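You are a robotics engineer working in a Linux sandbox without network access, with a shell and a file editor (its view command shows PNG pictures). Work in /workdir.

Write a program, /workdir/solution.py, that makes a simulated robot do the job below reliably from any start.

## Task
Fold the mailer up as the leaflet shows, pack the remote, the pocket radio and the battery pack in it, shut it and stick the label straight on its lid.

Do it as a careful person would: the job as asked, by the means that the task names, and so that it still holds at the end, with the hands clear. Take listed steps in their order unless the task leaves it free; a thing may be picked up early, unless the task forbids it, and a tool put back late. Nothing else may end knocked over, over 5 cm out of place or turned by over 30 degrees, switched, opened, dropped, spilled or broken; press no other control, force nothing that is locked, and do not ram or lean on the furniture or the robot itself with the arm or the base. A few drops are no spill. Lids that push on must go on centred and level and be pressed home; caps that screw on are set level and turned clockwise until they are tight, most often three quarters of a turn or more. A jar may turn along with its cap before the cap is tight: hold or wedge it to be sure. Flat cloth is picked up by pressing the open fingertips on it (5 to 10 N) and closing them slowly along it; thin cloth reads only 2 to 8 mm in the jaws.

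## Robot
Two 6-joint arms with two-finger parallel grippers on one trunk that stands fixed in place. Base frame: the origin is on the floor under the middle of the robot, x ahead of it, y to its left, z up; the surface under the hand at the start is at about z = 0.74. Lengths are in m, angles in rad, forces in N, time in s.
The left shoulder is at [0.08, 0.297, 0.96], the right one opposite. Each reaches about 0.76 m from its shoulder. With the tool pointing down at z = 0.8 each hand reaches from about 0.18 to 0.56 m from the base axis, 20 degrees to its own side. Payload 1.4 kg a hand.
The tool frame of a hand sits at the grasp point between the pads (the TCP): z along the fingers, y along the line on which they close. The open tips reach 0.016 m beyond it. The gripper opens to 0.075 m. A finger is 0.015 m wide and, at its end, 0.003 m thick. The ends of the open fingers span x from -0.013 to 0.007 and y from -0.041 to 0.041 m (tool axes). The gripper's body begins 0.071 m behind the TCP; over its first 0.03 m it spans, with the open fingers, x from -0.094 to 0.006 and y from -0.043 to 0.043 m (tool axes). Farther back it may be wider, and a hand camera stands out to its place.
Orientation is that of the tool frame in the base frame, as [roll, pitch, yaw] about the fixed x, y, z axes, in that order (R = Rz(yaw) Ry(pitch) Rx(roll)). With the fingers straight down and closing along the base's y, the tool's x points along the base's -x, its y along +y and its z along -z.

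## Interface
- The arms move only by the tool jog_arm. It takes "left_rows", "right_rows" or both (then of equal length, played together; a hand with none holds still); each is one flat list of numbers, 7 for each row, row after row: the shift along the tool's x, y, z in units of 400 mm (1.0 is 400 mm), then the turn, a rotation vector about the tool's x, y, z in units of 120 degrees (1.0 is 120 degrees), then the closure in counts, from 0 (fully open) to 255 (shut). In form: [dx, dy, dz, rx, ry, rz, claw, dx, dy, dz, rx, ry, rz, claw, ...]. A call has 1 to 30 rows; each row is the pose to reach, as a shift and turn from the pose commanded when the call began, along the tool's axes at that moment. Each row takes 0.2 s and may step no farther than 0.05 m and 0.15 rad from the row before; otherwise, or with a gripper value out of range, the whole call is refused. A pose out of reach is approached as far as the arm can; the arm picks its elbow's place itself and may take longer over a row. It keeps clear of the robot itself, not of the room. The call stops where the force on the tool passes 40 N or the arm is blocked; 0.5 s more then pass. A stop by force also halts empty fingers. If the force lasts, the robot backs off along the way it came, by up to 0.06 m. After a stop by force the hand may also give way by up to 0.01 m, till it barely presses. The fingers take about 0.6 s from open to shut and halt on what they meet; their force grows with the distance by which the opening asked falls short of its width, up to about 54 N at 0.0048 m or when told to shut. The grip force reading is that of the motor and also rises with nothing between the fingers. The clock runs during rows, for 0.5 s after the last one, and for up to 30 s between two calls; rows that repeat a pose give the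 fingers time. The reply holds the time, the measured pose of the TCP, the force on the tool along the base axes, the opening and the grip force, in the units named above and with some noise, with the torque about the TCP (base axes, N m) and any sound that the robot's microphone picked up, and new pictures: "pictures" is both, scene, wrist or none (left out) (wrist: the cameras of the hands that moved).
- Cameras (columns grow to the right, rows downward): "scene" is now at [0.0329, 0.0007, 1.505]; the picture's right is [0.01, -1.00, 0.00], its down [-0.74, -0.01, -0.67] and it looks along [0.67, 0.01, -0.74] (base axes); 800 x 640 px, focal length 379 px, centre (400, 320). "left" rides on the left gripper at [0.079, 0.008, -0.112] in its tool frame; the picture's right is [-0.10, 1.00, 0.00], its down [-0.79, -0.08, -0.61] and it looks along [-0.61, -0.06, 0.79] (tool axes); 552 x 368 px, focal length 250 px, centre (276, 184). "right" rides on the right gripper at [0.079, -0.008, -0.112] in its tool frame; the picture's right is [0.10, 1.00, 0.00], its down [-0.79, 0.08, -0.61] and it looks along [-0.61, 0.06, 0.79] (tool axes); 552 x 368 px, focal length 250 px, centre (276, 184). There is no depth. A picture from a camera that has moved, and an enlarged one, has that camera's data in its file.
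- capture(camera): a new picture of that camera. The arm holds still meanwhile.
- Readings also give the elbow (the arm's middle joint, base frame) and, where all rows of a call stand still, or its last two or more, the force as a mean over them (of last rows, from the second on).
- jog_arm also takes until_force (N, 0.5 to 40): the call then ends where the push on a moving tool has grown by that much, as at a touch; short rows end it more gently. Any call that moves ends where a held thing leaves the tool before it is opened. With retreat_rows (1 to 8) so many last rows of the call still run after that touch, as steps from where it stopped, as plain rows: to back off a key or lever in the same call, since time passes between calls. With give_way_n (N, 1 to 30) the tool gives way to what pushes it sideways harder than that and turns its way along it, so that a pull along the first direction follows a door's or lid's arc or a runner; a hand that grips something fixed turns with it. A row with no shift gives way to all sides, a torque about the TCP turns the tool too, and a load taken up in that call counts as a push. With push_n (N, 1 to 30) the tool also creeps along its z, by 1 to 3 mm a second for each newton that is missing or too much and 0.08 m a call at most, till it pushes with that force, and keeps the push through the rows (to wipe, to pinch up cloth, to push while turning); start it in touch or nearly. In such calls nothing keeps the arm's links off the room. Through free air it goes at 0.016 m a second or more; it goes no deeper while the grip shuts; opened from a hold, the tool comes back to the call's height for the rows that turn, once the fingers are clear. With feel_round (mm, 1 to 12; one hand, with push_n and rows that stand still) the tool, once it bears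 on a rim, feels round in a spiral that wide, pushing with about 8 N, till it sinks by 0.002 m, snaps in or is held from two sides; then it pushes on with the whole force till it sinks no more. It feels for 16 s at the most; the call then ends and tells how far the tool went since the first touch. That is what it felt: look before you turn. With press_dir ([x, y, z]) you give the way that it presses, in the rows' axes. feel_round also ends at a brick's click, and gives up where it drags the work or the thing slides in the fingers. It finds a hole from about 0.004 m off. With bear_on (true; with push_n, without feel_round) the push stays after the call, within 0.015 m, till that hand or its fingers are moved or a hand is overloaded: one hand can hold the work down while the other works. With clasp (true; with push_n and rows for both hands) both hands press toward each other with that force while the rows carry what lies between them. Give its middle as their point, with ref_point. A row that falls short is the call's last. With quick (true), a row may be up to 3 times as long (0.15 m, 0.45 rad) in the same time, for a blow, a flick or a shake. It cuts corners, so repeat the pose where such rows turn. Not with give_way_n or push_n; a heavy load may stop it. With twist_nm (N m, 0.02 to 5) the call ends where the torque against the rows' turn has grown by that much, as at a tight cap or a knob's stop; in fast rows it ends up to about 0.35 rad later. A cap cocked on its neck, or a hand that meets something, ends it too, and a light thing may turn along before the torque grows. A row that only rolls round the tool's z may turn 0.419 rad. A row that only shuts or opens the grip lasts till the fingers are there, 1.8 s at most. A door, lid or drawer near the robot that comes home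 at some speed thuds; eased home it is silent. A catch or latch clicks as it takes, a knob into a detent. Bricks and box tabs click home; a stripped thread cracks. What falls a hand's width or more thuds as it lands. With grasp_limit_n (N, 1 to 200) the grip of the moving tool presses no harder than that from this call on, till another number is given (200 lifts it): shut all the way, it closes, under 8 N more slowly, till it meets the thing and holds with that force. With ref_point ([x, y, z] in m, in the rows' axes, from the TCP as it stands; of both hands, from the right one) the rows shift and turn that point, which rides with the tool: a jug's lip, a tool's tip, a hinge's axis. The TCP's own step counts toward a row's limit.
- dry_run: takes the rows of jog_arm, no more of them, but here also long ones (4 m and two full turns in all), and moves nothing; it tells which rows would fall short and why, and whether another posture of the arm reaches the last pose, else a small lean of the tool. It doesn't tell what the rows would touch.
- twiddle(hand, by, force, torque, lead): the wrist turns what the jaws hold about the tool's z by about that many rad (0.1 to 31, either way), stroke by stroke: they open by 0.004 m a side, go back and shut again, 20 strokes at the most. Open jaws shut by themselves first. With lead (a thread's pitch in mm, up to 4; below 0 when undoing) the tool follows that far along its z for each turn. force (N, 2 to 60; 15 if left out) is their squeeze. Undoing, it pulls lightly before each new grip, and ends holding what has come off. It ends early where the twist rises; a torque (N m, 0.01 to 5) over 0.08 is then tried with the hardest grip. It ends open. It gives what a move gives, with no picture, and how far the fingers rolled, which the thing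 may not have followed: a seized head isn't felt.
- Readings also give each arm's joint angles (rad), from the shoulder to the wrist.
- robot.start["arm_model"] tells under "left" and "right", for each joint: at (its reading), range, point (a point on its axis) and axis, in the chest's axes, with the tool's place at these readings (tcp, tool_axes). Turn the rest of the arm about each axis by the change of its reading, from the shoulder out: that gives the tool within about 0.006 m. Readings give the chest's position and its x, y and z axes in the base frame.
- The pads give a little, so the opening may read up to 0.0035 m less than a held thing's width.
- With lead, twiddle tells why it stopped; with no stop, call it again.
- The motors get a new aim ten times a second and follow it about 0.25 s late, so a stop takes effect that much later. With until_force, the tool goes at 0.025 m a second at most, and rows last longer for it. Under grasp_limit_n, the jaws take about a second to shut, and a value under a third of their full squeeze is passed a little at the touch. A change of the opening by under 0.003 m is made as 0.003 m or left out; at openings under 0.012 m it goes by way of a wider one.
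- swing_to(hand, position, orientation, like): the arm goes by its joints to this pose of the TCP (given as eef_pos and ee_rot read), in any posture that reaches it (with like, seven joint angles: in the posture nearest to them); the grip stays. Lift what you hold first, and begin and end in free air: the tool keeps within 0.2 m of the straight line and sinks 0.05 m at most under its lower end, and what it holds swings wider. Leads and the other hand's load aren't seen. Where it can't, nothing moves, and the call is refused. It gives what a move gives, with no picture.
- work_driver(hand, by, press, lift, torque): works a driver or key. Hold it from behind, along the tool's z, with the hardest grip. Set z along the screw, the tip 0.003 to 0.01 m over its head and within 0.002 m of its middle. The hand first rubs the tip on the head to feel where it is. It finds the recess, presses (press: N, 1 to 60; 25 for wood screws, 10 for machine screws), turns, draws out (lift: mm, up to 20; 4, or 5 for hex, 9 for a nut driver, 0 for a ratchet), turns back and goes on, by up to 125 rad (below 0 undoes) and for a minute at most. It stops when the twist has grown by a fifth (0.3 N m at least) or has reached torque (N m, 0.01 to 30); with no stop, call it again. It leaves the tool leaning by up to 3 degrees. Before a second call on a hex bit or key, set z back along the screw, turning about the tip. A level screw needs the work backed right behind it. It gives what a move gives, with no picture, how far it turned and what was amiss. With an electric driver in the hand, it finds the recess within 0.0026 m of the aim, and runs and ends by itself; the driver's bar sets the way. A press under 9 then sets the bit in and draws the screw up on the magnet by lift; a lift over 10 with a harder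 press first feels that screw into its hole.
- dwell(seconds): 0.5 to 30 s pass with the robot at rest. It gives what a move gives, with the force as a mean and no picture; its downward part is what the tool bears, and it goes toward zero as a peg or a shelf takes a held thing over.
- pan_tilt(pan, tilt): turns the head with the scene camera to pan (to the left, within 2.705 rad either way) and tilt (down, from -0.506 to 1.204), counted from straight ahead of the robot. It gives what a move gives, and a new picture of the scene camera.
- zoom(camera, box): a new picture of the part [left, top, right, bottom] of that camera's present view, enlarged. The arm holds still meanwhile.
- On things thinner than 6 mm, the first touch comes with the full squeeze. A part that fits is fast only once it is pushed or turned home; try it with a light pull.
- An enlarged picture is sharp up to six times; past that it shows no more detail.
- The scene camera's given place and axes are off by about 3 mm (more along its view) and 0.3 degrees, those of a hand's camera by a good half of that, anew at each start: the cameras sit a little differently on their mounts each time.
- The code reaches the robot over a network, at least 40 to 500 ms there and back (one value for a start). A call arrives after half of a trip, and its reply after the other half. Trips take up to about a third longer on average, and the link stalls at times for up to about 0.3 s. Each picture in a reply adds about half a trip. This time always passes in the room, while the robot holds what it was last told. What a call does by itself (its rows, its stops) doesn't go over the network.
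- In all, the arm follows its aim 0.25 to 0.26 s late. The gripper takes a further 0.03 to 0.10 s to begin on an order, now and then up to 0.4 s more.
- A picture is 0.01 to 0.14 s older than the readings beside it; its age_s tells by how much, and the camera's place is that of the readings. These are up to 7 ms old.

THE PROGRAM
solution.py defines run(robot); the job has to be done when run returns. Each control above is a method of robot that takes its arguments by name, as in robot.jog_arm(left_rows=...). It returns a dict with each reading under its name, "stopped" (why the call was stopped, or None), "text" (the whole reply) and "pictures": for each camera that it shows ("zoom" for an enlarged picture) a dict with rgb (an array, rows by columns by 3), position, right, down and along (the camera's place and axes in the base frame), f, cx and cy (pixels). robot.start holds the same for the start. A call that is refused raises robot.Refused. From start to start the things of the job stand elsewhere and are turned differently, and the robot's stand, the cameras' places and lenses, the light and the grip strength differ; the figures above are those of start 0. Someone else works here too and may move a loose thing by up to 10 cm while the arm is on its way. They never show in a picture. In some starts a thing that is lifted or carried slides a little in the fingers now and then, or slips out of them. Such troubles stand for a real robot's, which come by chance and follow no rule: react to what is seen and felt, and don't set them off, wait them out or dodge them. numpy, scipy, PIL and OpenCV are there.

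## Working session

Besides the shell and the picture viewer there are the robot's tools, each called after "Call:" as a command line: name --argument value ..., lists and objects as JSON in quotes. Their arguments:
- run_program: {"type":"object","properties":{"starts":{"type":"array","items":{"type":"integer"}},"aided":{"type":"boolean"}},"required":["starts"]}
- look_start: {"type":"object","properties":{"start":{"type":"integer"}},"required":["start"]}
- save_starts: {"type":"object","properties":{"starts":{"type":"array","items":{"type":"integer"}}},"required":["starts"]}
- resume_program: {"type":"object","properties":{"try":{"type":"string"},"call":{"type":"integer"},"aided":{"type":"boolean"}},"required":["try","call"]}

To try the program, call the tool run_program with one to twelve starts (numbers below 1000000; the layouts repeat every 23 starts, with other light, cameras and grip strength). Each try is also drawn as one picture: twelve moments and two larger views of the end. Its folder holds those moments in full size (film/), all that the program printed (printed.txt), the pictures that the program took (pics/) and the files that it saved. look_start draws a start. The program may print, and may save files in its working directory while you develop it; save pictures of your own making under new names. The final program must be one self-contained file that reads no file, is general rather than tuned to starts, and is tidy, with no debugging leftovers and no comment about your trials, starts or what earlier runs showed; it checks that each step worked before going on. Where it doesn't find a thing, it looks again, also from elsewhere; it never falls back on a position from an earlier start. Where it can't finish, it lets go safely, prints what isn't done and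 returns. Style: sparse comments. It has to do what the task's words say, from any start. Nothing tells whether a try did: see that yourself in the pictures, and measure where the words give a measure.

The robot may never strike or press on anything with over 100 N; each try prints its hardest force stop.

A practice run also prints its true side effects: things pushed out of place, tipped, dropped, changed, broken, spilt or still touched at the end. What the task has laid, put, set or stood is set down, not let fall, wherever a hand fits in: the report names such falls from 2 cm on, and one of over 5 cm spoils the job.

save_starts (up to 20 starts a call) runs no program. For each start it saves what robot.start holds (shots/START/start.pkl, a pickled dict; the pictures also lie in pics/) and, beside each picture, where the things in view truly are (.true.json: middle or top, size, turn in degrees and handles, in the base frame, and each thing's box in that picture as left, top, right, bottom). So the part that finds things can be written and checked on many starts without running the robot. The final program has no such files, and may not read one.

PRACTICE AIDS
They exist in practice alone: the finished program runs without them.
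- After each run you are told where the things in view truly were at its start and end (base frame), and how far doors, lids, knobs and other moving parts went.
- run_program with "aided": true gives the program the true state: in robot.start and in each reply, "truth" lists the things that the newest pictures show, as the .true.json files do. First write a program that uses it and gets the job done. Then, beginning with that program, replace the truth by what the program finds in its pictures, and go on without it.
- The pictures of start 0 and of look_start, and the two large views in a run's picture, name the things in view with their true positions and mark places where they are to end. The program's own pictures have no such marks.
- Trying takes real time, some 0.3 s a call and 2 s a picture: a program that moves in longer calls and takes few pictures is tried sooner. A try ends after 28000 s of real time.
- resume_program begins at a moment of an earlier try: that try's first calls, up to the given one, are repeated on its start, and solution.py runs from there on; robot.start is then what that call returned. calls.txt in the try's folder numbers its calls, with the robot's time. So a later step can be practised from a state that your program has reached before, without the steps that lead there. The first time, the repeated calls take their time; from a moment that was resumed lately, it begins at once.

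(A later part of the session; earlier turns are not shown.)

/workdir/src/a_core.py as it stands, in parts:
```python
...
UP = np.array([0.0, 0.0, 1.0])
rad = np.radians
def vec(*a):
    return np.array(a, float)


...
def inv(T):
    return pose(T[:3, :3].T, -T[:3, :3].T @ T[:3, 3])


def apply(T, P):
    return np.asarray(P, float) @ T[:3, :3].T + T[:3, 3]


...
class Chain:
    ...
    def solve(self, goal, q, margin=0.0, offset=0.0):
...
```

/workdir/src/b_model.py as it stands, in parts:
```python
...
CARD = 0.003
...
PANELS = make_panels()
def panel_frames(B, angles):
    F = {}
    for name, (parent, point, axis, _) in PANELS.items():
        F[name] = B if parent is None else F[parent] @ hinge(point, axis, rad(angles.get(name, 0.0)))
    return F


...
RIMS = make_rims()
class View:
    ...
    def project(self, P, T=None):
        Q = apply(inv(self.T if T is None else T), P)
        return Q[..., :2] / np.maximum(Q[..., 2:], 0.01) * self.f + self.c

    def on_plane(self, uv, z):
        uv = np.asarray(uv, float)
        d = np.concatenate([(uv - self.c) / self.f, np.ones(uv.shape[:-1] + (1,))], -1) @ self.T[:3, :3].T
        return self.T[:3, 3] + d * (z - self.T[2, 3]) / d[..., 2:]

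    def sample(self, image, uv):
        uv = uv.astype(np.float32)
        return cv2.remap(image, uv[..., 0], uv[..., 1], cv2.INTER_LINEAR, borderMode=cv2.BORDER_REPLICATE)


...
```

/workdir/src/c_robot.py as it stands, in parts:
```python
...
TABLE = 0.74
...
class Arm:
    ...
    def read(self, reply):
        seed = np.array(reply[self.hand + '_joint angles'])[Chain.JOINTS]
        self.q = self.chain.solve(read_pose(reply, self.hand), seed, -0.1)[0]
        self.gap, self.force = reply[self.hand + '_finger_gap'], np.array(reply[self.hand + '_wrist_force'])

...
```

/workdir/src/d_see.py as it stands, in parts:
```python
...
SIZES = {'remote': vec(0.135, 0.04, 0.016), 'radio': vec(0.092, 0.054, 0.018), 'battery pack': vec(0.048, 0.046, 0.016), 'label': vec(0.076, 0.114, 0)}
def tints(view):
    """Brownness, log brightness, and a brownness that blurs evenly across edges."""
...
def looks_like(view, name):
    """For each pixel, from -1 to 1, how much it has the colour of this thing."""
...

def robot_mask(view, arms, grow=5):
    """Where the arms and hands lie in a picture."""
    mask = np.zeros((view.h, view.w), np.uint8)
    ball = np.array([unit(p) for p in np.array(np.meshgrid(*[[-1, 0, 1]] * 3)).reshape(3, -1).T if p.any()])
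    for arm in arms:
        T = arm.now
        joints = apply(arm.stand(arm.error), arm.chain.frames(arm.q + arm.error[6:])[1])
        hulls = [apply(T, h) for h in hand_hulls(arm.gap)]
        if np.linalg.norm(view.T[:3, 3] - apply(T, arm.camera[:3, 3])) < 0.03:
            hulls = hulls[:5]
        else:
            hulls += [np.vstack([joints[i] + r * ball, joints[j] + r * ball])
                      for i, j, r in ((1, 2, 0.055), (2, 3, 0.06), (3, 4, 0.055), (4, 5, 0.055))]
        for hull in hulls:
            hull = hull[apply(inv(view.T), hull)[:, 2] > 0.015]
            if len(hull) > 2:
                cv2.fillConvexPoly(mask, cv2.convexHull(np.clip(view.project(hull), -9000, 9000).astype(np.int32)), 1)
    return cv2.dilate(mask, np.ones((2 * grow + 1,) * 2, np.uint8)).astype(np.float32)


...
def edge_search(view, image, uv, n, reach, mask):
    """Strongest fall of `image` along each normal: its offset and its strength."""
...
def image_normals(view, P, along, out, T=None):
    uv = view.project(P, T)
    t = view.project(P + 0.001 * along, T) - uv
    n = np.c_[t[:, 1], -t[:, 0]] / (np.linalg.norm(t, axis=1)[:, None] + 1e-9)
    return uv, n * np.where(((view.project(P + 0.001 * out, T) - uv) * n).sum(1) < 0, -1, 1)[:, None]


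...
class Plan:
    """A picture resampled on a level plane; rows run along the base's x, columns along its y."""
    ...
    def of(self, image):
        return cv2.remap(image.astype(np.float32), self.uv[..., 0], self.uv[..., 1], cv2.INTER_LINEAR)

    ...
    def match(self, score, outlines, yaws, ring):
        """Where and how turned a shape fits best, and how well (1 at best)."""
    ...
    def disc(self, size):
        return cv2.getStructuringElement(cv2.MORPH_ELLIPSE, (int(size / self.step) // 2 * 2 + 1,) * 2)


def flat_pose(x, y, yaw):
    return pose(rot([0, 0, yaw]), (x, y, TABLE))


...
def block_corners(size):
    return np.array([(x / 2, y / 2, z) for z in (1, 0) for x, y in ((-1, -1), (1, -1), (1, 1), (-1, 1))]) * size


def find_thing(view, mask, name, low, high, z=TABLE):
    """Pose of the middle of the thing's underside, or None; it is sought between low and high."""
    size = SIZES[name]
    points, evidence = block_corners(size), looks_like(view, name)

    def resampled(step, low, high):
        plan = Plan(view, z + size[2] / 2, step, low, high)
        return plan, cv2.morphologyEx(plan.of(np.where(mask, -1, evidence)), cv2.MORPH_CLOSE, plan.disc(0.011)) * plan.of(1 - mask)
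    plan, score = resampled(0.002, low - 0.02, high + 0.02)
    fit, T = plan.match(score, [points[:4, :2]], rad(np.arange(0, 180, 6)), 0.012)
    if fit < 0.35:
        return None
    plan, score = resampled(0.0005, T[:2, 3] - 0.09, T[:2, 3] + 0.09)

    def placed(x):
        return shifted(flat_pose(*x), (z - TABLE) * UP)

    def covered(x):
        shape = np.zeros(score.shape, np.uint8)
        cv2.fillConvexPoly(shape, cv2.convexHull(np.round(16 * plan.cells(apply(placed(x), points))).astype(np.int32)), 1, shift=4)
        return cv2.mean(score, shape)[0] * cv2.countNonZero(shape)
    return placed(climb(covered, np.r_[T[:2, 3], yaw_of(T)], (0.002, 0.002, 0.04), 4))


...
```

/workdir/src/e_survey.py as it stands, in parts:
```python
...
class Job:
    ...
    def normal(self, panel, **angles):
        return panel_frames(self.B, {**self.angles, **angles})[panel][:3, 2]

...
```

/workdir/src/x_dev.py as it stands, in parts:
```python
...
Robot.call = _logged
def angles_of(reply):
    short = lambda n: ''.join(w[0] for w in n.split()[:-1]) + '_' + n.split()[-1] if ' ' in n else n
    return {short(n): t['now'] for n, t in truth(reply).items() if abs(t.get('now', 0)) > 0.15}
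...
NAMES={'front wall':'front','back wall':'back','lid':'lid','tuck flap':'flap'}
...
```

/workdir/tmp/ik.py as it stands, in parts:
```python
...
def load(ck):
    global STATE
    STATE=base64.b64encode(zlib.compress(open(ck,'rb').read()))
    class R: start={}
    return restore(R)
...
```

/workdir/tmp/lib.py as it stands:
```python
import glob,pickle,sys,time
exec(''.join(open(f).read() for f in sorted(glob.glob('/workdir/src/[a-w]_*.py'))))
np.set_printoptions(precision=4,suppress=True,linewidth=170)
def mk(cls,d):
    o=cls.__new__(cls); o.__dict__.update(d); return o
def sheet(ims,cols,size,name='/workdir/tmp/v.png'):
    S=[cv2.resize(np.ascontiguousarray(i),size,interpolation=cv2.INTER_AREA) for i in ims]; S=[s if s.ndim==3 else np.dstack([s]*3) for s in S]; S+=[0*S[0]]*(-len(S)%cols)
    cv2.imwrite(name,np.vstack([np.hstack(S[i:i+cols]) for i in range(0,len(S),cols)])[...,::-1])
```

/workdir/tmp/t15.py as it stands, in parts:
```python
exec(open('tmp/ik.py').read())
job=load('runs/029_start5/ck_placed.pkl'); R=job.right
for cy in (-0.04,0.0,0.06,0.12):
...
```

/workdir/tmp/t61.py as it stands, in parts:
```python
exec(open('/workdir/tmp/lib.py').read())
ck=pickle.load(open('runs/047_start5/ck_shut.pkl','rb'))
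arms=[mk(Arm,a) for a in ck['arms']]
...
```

View /workdir/tmp/v.png

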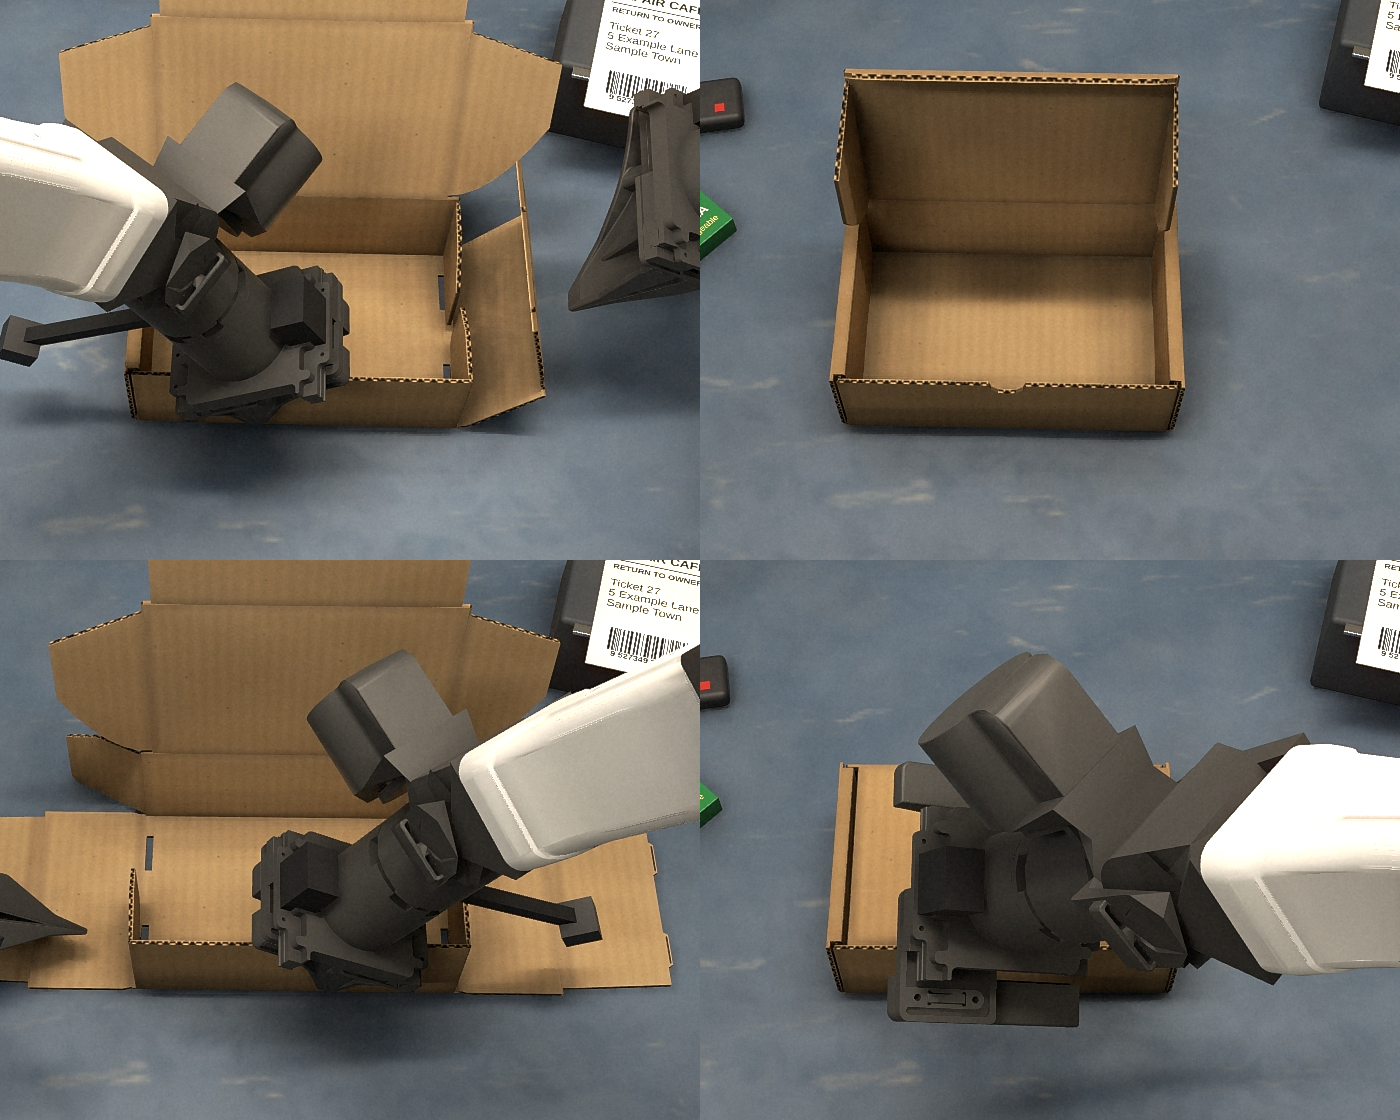

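```bash
cd /workdir; python3 - <<'EOF'
s=open('src/d_see.py').read()
s=s.replace('''def find_thing(view, mask, name, low, high, z=TABLE):
    """Pose of the middle of the thing's underside, or None; it is sought between low and high."""
    size = SIZES[name]
    points, evidence = block_corners(size), looks_like(view, name)

    def resampled(step, low, high):
        plan = Plan(view, z + size[2] / 2, step, low, high)
        return plan, cv2.morphologyEx(plan.of(np.where(mask, -1, evidence)), cv2.MORPH_CLOSE, plan.disc(0.011)) * plan.of(1 - mask)
    plan, score = resampled(0.002, low - 0.02, high + 0.02)
    fit, T = plan.match(score, [points[:4, :2]], rad(np.arange(0, 180, 6)), 0.012)
    if fit < 0.35:
        return None
    plan, score = resampled(0.0005, T[:2, 3] - 0.09, T[:2, 3] + 0.09)
''','''def find_thing(view, mask, name, low, high, shun=(), z=TABLE):
    """Pose of the middle of the thing's underside, or None; it is sought between low and high, off the blocks to shun."""
    size = SIZES[name]
    points, evidence = block_corners(size), looks_like(view, name)
    for T, half in shun:
        fill_hull(evidence, view, apply(T, block_corners(2 * half) - half[2] * UP), -1)

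    def resampled(step, low, high):
        plan = Plan(view, z + size[2] / 2, step, low, high)
        return plan, cv2.morphologyEx(plan.of(np.where(mask, -1, evidence)), cv2.MORPH_CLOSE, plan.disc(0.011)) * plan.of(1 - mask)
    plan, score = resampled(0.002, low, high)
    fit, T = plan.match(score, [points[:4, :2]], rad(np.arange(0, 180, 6)), 0.012)
    if fit < 0.35:
        return None
    plan, score = resampled(0.0005, T[:2, 3] - 0.09, T[:2, 3] + 0.09)
    score = cv2.GaussianBlur(score, (0, 0), 4)
''')
s=s.replace('''            hull = hull[apply(inv(view.T), hull)[:, 2] > 0.015]
            if len(hull) > 2:
                cv2.fillConvexPoly(mask, cv2.convexHull(np.clip(view.project(hull), -9000, 9000).astype(np.int32)), 1)
''','''            fill_hull(mask, view, hull, 1)
''')
s=s.replace('''def robot_mask(view''','''def fill_hull(image, view, points, value):
    points = points[apply(inv(view.T), points)[:, 2] > 0.015]
    if len(points) > 2:
        cv2.fillConvexPoly(image, cv2.convexHull(np.round(4 * view.project(points).clip(-7000, 7000)).astype(np.int32)), value, shift=2)


def robot_mask(view''')
open('src/d_see.py','w').write(s)
EOF
cat > src/d_track.py <<'EOF'


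# ---------------------------------------------------------------- following the mailer's folds
FOLDS = list(PANELS)[1:]
RIM_POINTS, RIM_NORMALS, RIM_IS_CUT = (np.concatenate([r[i] for r in RIMS.values()]) for i in range(3))
RIM_PANEL = np.concatenate([[k] * len(r[0]) for k, r in enumerate(RIMS.values())])
PLATES = [np.array([(*p, z) for p in panel[3] for z in (0, CARD)]) for panel in PANELS.values()]


def hangs_on(name, fold):
    return name is not None and (name == fold or hangs_on(PANELS[name][0], fold))


CARRIES = np.array([[hangs_on(name, fold) for fold in FOLDS] for name in PANELS])
LEVER = np.array([np.linalg.norm(np.cross(RIM_POINTS[CARRIES[RIM_PANEL, k]] - PANELS[n][1], PANELS[n][2]), axis=1).max() for k, n in enumerate(FOLDS)])


class Tracker:
    """Fits the mailer to one picture, by its outline and by the flutes that show in its cut edges.

    A state is the mailer's x, y and yaw, followed by the angle of each fold in rad."""

    def __init__(self, view, mask, middle):
        self.view, self.mask = view, mask
        self.scale = view.f / np.linalg.norm(middle - view.T[:3, 3])
        self.colour = looks_like(view, 'card')
        self.card = self.colour * (1 - mask)
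        light = cv2.GaussianBlur(tints(view)[1], (0, 0), 0.0003 * self.scale)
        a, b = (cv2.Sobel(light, cv2.CV_32F, *d) * self.scale / 8000 for d in ((1, 0), (0, 1)))
        aa, bb, ab = (cv2.GaussianBlur(m, (0, 0), 0.0013 * self.scale) for m in (a * a, b * b, a * b))
        self.flutes = np.sqrt(np.maximum((aa + bb) / 2 - np.hypot((aa - bb) / 2, ab), 0)) * (cv2.blur(self.colour, (5, 5)) > -0.3)

    def frames(self, x):
        return np.array(list(panel_frames(flat_pose(*x[:3]), dict(zip(FOLDS, np.degrees(x[3:])))).values()))

    def shape(self, F):
        shape = np.zeros(self.card.shape, np.uint8)
        for T, plate in zip(F, PLATES):
            cv2.fillConvexPoly(shape, cv2.convexHull(np.round(8 * self.view.project(apply(T, plate))).astype(np.int32)), 1, shift=3)
        return shape

    def rims(self, F):
        """Middles of the rims, their outward normals and the panels' normals."""
        R = F[RIM_PANEL, :3, :3]
        return np.einsum('nij,nj->ni', R, RIM_POINTS + CARD / 2 * UP) + F[RIM_PANEL, :3, 3], np.einsum('nij,nj->ni', R, RIM_NORMALS), R[:, :, 2]

    def in_view(self, uv):
        return (self.view.sample(self.mask, uv[:, None])[:, 0] < 0.01) & (uv > 4).all(1) & (uv < [self.view.w - 5, self.view.h - 5]).all(1)

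    def open_cuts(self, F, P, N):
        """Which rim points lie on cut edges that face the camera and are not hidden."""
        eye = self.view.T[:3, 3]
        rays = P - eye
        rays /= np.linalg.norm(rays, axis=1)[:, None]
        index = np.flatnonzero(RIM_IS_CUT & ((N * rays).sum(1) < -0.45) & self.in_view(self.view.project(P)))
        for k, (T, panel) in enumerate(zip(F, PANELS.values())):
            start, along = (P[index] - T[:3, 3]) @ T[:3, :3], rays[index] @ T[:3, :3]
            back = (start[:, 2] - CARD / 2) / (along[:, 2] + 1e-9)
            hit = start[:, :2] - back[:, None] * along[:, :2]
            index = index[~((back > 0.003) & (RIM_PANEL[index] != k) & (hit > panel[3].min(0)).all(1) & (hit < panel[3].max(0)).all(1))]
        return index

    def score(self, x):
        """How well a state fits, in square millimetres of the picture."""
        F = self.frames(x)
        shape = self.shape(F)
        P, N, _ = self.rims(F)
        uv = self.view.project(P[self.open_cuts(F, P, N)])
        flutes = (np.minimum(self.view.sample(self.flutes, uv[:, None]) / FLUTED, 1) - 0.4).sum() if len(uv) else 0
        return cv2.mean(self.card, shape)[0] * cv2.countNonZero(shape) * (1000 / self.scale) ** 2 + 50 * flutes

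    def locate(self, x, reach, turns):
        """Shift and turn the whole mailer to where its outline fits best."""
        k = 0.003 * self.scale
        pad, best = int(reach / 0.003), (-np.inf, x)
        card = cv2.copyMakeBorder(cv2.resize(self.card, None, fx=1 / k, fy=1 / k, interpolation=cv2.INTER_AREA), *[pad] * 4, cv2.BORDER_CONSTANT, value=0)
        distance = np.hypot(*np.mgrid[-pad:pad + 1, -pad:pad + 1])
        middle = self.view.project(vec(*x[:2], TABLE + 0.03))
        for turn in turns:
            y = x + np.r_[0, 0, turn, 0 * x[3:]]
            shape = cv2.resize(self.shape(self.frames(y)).astype(np.float32), None, fx=1 / k, fy=1 / k, interpolation=cv2.INTER_AREA)
            _, value, _, cell = cv2.minMaxLoc(cv2.matchTemplate(card, shape, cv2.TM_CCORR) - 4 * distance - 100 * abs(turn))
            y[:2] = self.view.on_plane(middle + k * (np.array(cell) - pad), TABLE + 0.03)[:2]
            best = max(best, (value, y), key=lambda b: b[0])
        return best[1]

    def scan(self, x, prior, spread):
        """Try each fold in turn over the angles that it may have."""
        for k in np.flatnonzero(spread[3:] * LEVER > 0.003) + 3:
            step = 0.004 / LEVER[k - 3]
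            count = min(int(3 * spread[k] / step), 20)
            tries = np.repeat([x], 2 * count + 2, 0)
            tries[1:, k] = prior[k] + np.linspace(-3, 3, 2 * count + 1) * spread[k]
            x = max(tries, key=lambda y: self.score(y) - 25 * ((y[k] - prior[k]) / spread[k]) ** 2)
        return x

    def measure(self, x, reach):
        """For rim points: how far the picture's edge lies off (mm), whether one was found, and how they move with the state."""
        view, F = self.view, self.frames(x)
        P, N, U = self.rims(F)
        shape, along, rays = self.shape(F), np.cross(U, N), P - view.T[:3, 3]
        across = np.cross(along, rays)
        across /= np.linalg.norm(across, axis=1)[:, None]
        uv, n = image_normals(view, P, along, across)
        half = CARD / 2 * np.where(RIM_IS_CUT, abs((across * U).sum(1)), 0.8)[:, None] * self.scale
        steps = np.arange(-reach, reach + 1e-6, 0.0004) * self.scale
        found = []
        for s in (-1, 1):
            beyond, within = (view.sample(shape, (uv + s * n * (half + d * self.scale))[:, None])[:, 0] for d in (0.0015, -0.0015))
            i = np.flatnonzero((beyond == 0) & (within == 1) & self.in_view(uv))
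            if len(i):
                offset, strength = edge_search(view, self.colour, (uv + s * n * half)[i], s * n[i], reach * self.scale, self.mask)
                found.append((i, s * offset, strength > 0.7))
        i = self.open_cuts(F, P, N)
        if len(i):
            profile = view.sample(self.flutes, uv[i, None] + n[i, None] * steps[:, None]) * (1 - 0.3 * (steps / steps[-1]) ** 2)
            peak = profile.argmax(1)
            found.append((i, steps[peak], (profile.max(1) > 0.6 * FLUTED) & (peak > 0) & (peak < len(steps) - 1)))
        i, offset, seen = (np.concatenate(part) for part in zip(*found)) if found else (np.zeros(0, int),) * 3
        pivots, axes = (np.array([T[:3] @ np.r_[PANELS[name][k], k == 1] for T, name in zip(F[1:], FOLDS)]) for k in (1, 2))
        turning = np.einsum('nkj,nj->nk', np.cross(axes, P[i, None] - pivots), across[i]) * CARRIES[RIM_PANEL[i]]
        J = np.c_[across[i, :2], np.cross(P[i] - F[0, :3, 3], across[i])[:, 2], turning]
        return 1000 * offset / self.scale, seen.astype(bool), 1000 * J

    def refine(self, x, prior, spread, reaches):
        """The fitted state, its uncertainty, and the share of the edges in view that fit it."""
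        for reach in reaches:
            offset, seen, J = self.measure(x, reach)
            step = np.zeros(len(x))
            for _ in range(4):
                weight = seen / (1 + ((offset - J @ step) / (350 * reach)) ** 2) / 4
                H = J.T * weight @ J + np.diag(spread ** -2.0)
                step = np.linalg.solve(H, J.T @ (weight * offset) + (prior - x) / spread ** 2)
            x = x + step
        return x, np.sqrt(np.diag(np.linalg.inv(H))), np.sum(seen & (abs(offset - J @ step) < 1.6)) / (len(seen) + 10)

    def fit(self, prior, spread, reach=0.03, turns=(0, -0.05, 0.05)):
        x = self.locate(self.scan(prior, prior, spread * (spread > 0.1)), reach, turns)
        for reaches in ((0.008, 0.006, 0.004), (0.005, 0.004, 0.003, 0.003)):
            x, doubt, share = self.refine(self.scan(x, prior, spread), prior, spread, reaches)
        return x, doubt, share


FLUTED = 0.06
EOF
cat > tmp/t62.py <<'EOF'
exec(open('/workdir/tmp/lib.py').read())
exec(open('/workdir/src/x_dev.py').read().split('NAMES=')[1].split('def angles_of')[0].join(['NAMES=','']))
ck=pickle.load(open('runs/047_start5/ck_shut.pkl','rb'))
arms=[mk(Arm,a) for a in ck['arms']]
for a,c in zip(arms,ck['chains']): a.chain=mk(Chain,c)
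def cases(runs):
    for run,base in runs:
        ang=dict(pickle.load(open(f'runs/{base}.pkl','rb'))['job']['angles'])
        for i in range(30):
            try: d=pickle.load(open(f'runs/{run}_start5/snap{i}.pkl','rb'))
            except OSError: continue
            T={t['name'].replace('mailer ',''):t for t in d['truth']}
            known=[NAMES[n] for n in T if n in NAMES]
            ang.update({NAMES[n]:t['now'] for n,t in T.items() if n in NAMES})
            if 'mailer' not in T: continue
            for a,b in zip(arms,d['arms']): a.q,a.gap=b['q'],b['gap']
            v=mk(View,d['view']); m=T['mailer']
            yield f'{run}.{i}',v,robot_mask(v,arms,4),np.r_[m['centre'][0]+.0029,m['centre'][1]+.001,rad(m['yaw']),[rad(ang.get(n,0)) for n in FOLDS]],known
def draw(tr,x):
    im=np.clip(tr.view.rgb*(1.3-0.5*tr.mask[...,None]),0,255).astype(np.uint8); F=tr.frames(x); P,N,U=tr.rims(F)
    cv2.drawContours(im,cv2.findContours(tr.shape(F),cv2.RETR_LIST,cv2.CHAIN_APPROX_NONE)[0],-1,(0,255,0),1)
    for u in tr.view.project(P[tr.open_cuts(F,P,N)]): cv2.circle(im,tuple(int(a) for a in u.round()),2,(255,0,255),-1)
    return im
RUNS=[('033','029_start5/ck_placed'),('038','033_start5/ck_back1'),('040','038_start5/ck_straddleL'),('047','044_start5/ck_mid')]
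if __name__=='__main__':
    rng=np.random.default_rng(int(sys.argv[1])); ims=[]; fl=[]
    for name,v,m,x,known in cases(RUNS):
        t0=time.time(); tr=Tracker(v,m,vec(*x[:2],TABLE+.04))
        spread=np.r_[0.02,0.02,0.1,[rad(12 if abs(a)>rad(15) and abs(a-rad(90))>rad(2.5) and n[:3]!='top' else 2) for a,n in zip(x[3:],FOLDS)]]
        prior=x+rng.normal(size=len(x))*spread*np.r_[.3,.3,.2,[0.6]*16]
        y,doubt,share=tr.fit(prior,spread); e=y-x
        print(name,'%.1fs %.2f B %4.1f %4.1f %4.1f'%(time.time()-t0,share,e[0]*1e3,e[1]*1e3,np.degrees(e[2])),*['%s %.0f%+.0f~%.0f'%(n,*np.degrees([x[k+3],e[k+3],doubt[k+3]])) for k,n in enumerate(FOLDS) if n in known and abs(e[k+3])>rad(3.5)])
        if name in sys.argv[2:]: ims+=[draw(tr,y),np.clip(tr.flutes/FLUTED*128,0,255).astype(np.uint8)]
    if ims: sheet(ims,4,(480,384))
EOF
python3 tmp/t62.py 0 040.3 047.3 038.7 038.1
```

```text
033.0 0.3s 0.89 B  0.4 -0.3  0.1
033.1 0.4s 0.91 B  0.8 -0.8  0.0
033.2 0.4s 0.94 B -0.1  0.0  0.2
033.3 0.4s 0.71 B -0.3 -0.5  0.5
033.4 0.4s 0.90 B  0.6  0.0 -0.1
038.0 0.4s 0.86 B  0.8 -0.5  0.7
038.1 0.4s 0.89 B  0.3 -1.2  0.1
038.2 0.6s 0.95 B  0.4 -0.5  0.4
038.3 0.4s 0.92 B  0.8 -0.8 -0.1
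038.4 0.4s 0.95 B  0.9 -0.1 -0.1
038.5 0.4s 0.91 B  0.3 -0.7 -0.0
038.6 0.4s 0.82 B  0.1 -0.9  0.6
038.7 0.4s 0.94 B  1.1 -0.5  0.4
038.8 0.3s 0.92 B  0.3 -0.4  0.4
038.9 0.5s 0.90 B  1.0 -0.2 -0.1
038.10 0.3s 0.92 B  0.5 -0.3  0.3
038.11 0.4s 0.93 B  0.7  0.3  0.2
040.0 0.2s 0.92 B  0.7  0.1  0.4
040.1 0.4s 0.92 B  0.7 -0.3  0.3
040.2 0.4s 0.90 B  0.8 -0.1  0.3
040.3 0.5s 0.92 B  0.4 -0.4  0.7
040.4 0.4s 0.91 B  0.8 -0.8  0.3 innerL 93+8~2 bearR 90-4~2 innerR 98+6~12
040.5 0.5s 0.95 B  0.9 -0.3  0.7 innerL 93+10~2 innerR 98-11~12
047.0 0.4s 0.94 B  0.8  0.1  0.1 innerR 97-6~12
047.1 0.4s 0.95 B  0.3 -0.2  0.0
047.2 0.4s 0.37 B -20.1  1.2  0.2 front 89-4~2 back 90+4~1 lid -1+4~2 innerR 97-5~12
047.3 0.4s 0.80 B  0.1  0.4  0.0 innerR 97-4~12
047.4 0.6s 0.93 B  0.3 -1.1  0.5
047.5 0.3s 0.84 B  0.1 -1.0  0.3 innerL 93+6~12 innerR 97+6~12
047.6 0.3s 0.78 B  0.1 -1.5  0.2 innerL 93+10~2
```

View /workdir/tmp/v.png

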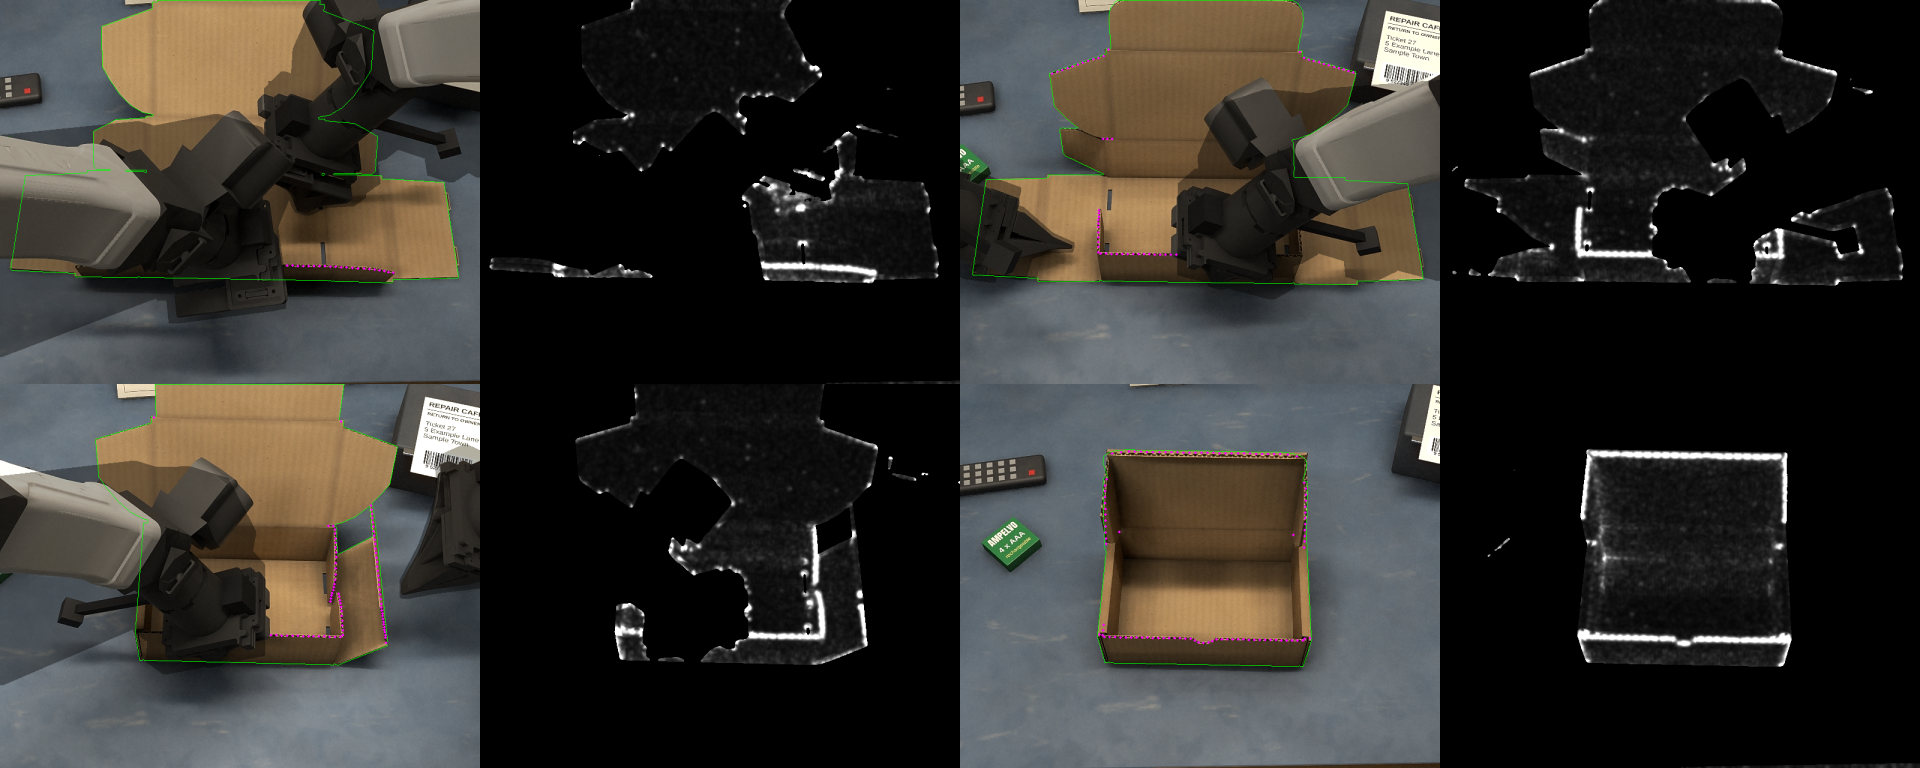

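```bash
cd /workdir; python3 - <<'EOF'
s=open('src/d_track.py').read()
old=s[s.index('    def fit(self'):]
new='''    def fit(self, prior, spread, reach=0.03, turns=(0, -0.05, 0.05)):
        """The best of several tries, from different first guesses."""
        def guesses():
            located = self.locate(prior, reach, turns)
            yield located
            yield prior
            yield self.locate(self.scan(located, prior, spread), reach, turns)
            for d in ((0.01, 0), (-0.01, 0), (0, 0.01), (0, -0.01)):
                yield located + np.r_[d, 0 * prior[2:]]
        best = (-np.inf,)
        for k, x in enumerate(guesses()):
            for reaches in ((0.008, 0.006, 0.004), (0.005, 0.004, 0.003, 0.003)):
                x, doubt, share = self.refine(self.scan(x, prior, spread), prior, spread, reaches)
            best = max(best, (self.score(x) - 25 * np.sum(((x - prior) / spread) ** 2), x, doubt, share), key=lambda b: b[0])
            if best[3] > (0.88, 0.82, 0.75)[min(k, 2)]:
                break
        return best[1:]
'''
s=s.replace(old,new).replace("FOLDS = list(PANELS)[1:]","FOLDS = list(PANELS)[1:]\nFLUTED = 0.06")
open('src/d_track.py','w').write(s)
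EOF
nproc; sed -i 's/prior=x+rng.normal(size=len(x))\*spread\*np.r_\[.3,.3,.2,\[0.6\]\*16\]/prior=x+rng.normal(size=len(x))*spread*np.r_[.4,.4,.3,[0.8]*16]/; s/if n in known and abs(e\[k+3\])>rad(3.5)/if n in known and abs(e[k+3])>rad(4) and not(n[:5]=="inner" and x[k+3]>1.4)/' tmp/t62.py; for i in 1 2 3 4; do OMP_NUM_THREADS=1 python3 tmp/t62.py $i > tmp/o$i.txt & done; wait; cat tmp/o[1-4].txt | awk '{ if (NF>7 || $3<0.7 || $5^2+$6^2>5 || $7^2>1.2) print; t+=$2; n++ } END {print n, t/n}'; python3 tmp/t61.py | grep all
```

```text
2
033.1 0.7s 0.91 B  1.0 -0.8  0.1 lid 1-4~2
038.1 0.6s 0.89 B  0.2 -1.0  0.1 outerL -0+4~2
038.3 0.7s 0.92 B  0.6 -0.9 -0.0 bearR -35+19~12
047.2 4.4s 0.75 B  0.4  0.2  0.2 back 90+6~1 lid -1+5~2
047.4 0.8s 0.93 B  0.3  0.6  0.5 flap 93-8~1
040.4 0.8s 0.92 B  0.8 -0.8  0.2 topL 86-4~2
040.5 0.9s 0.92 B  0.9 -0.6  0.7 topL 86+5~2
047.2 2.0s 0.76 B  0.5 -0.0  0.2 back 90+7~1 lid -1+6~2
033.1 0.7s 0.92 B  0.7 -0.9  0.1 topR -0-5~2
038.0 1.1s 0.87 B  0.6 -0.5  0.6 bearR 0+4~2
038.3 0.7s 0.92 B  0.6 -1.1  0.0 bearR -35-20~12
040.0 0.5s 0.93 B  0.7  0.2  0.2 bearR 92-5~2
047.2 4.4s 0.74 B  0.5 -0.2  0.2 back 90+5~1 lid -1+7~2
047.4 0.4s 0.94 B  0.3 -1.0  0.5 flap 93-8~1
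047.5 0.4s 0.85 B  0.1 -2.3  0.1
033.3 3.9s 0.69 B -1.3 -0.3  0.4
038.3 0.7s 0.92 B  0.6 -1.0  0.0 bearR -35-29~12
047.2 4.3s 0.75 B  0.4  0.2  0.2 back 90+10~1
120 1.05667Traceback (most recent call last):
  File "/workdir/tmp/t61.py", line 21, in <module>
    F=find_thing(v,m,n,lo,np.minimum(hi,[0.8,1]),0.815 if n=='label' else TABLE)
  File "<string>", line 757, in find_thing
TypeError: 'float' object is not iterable
```

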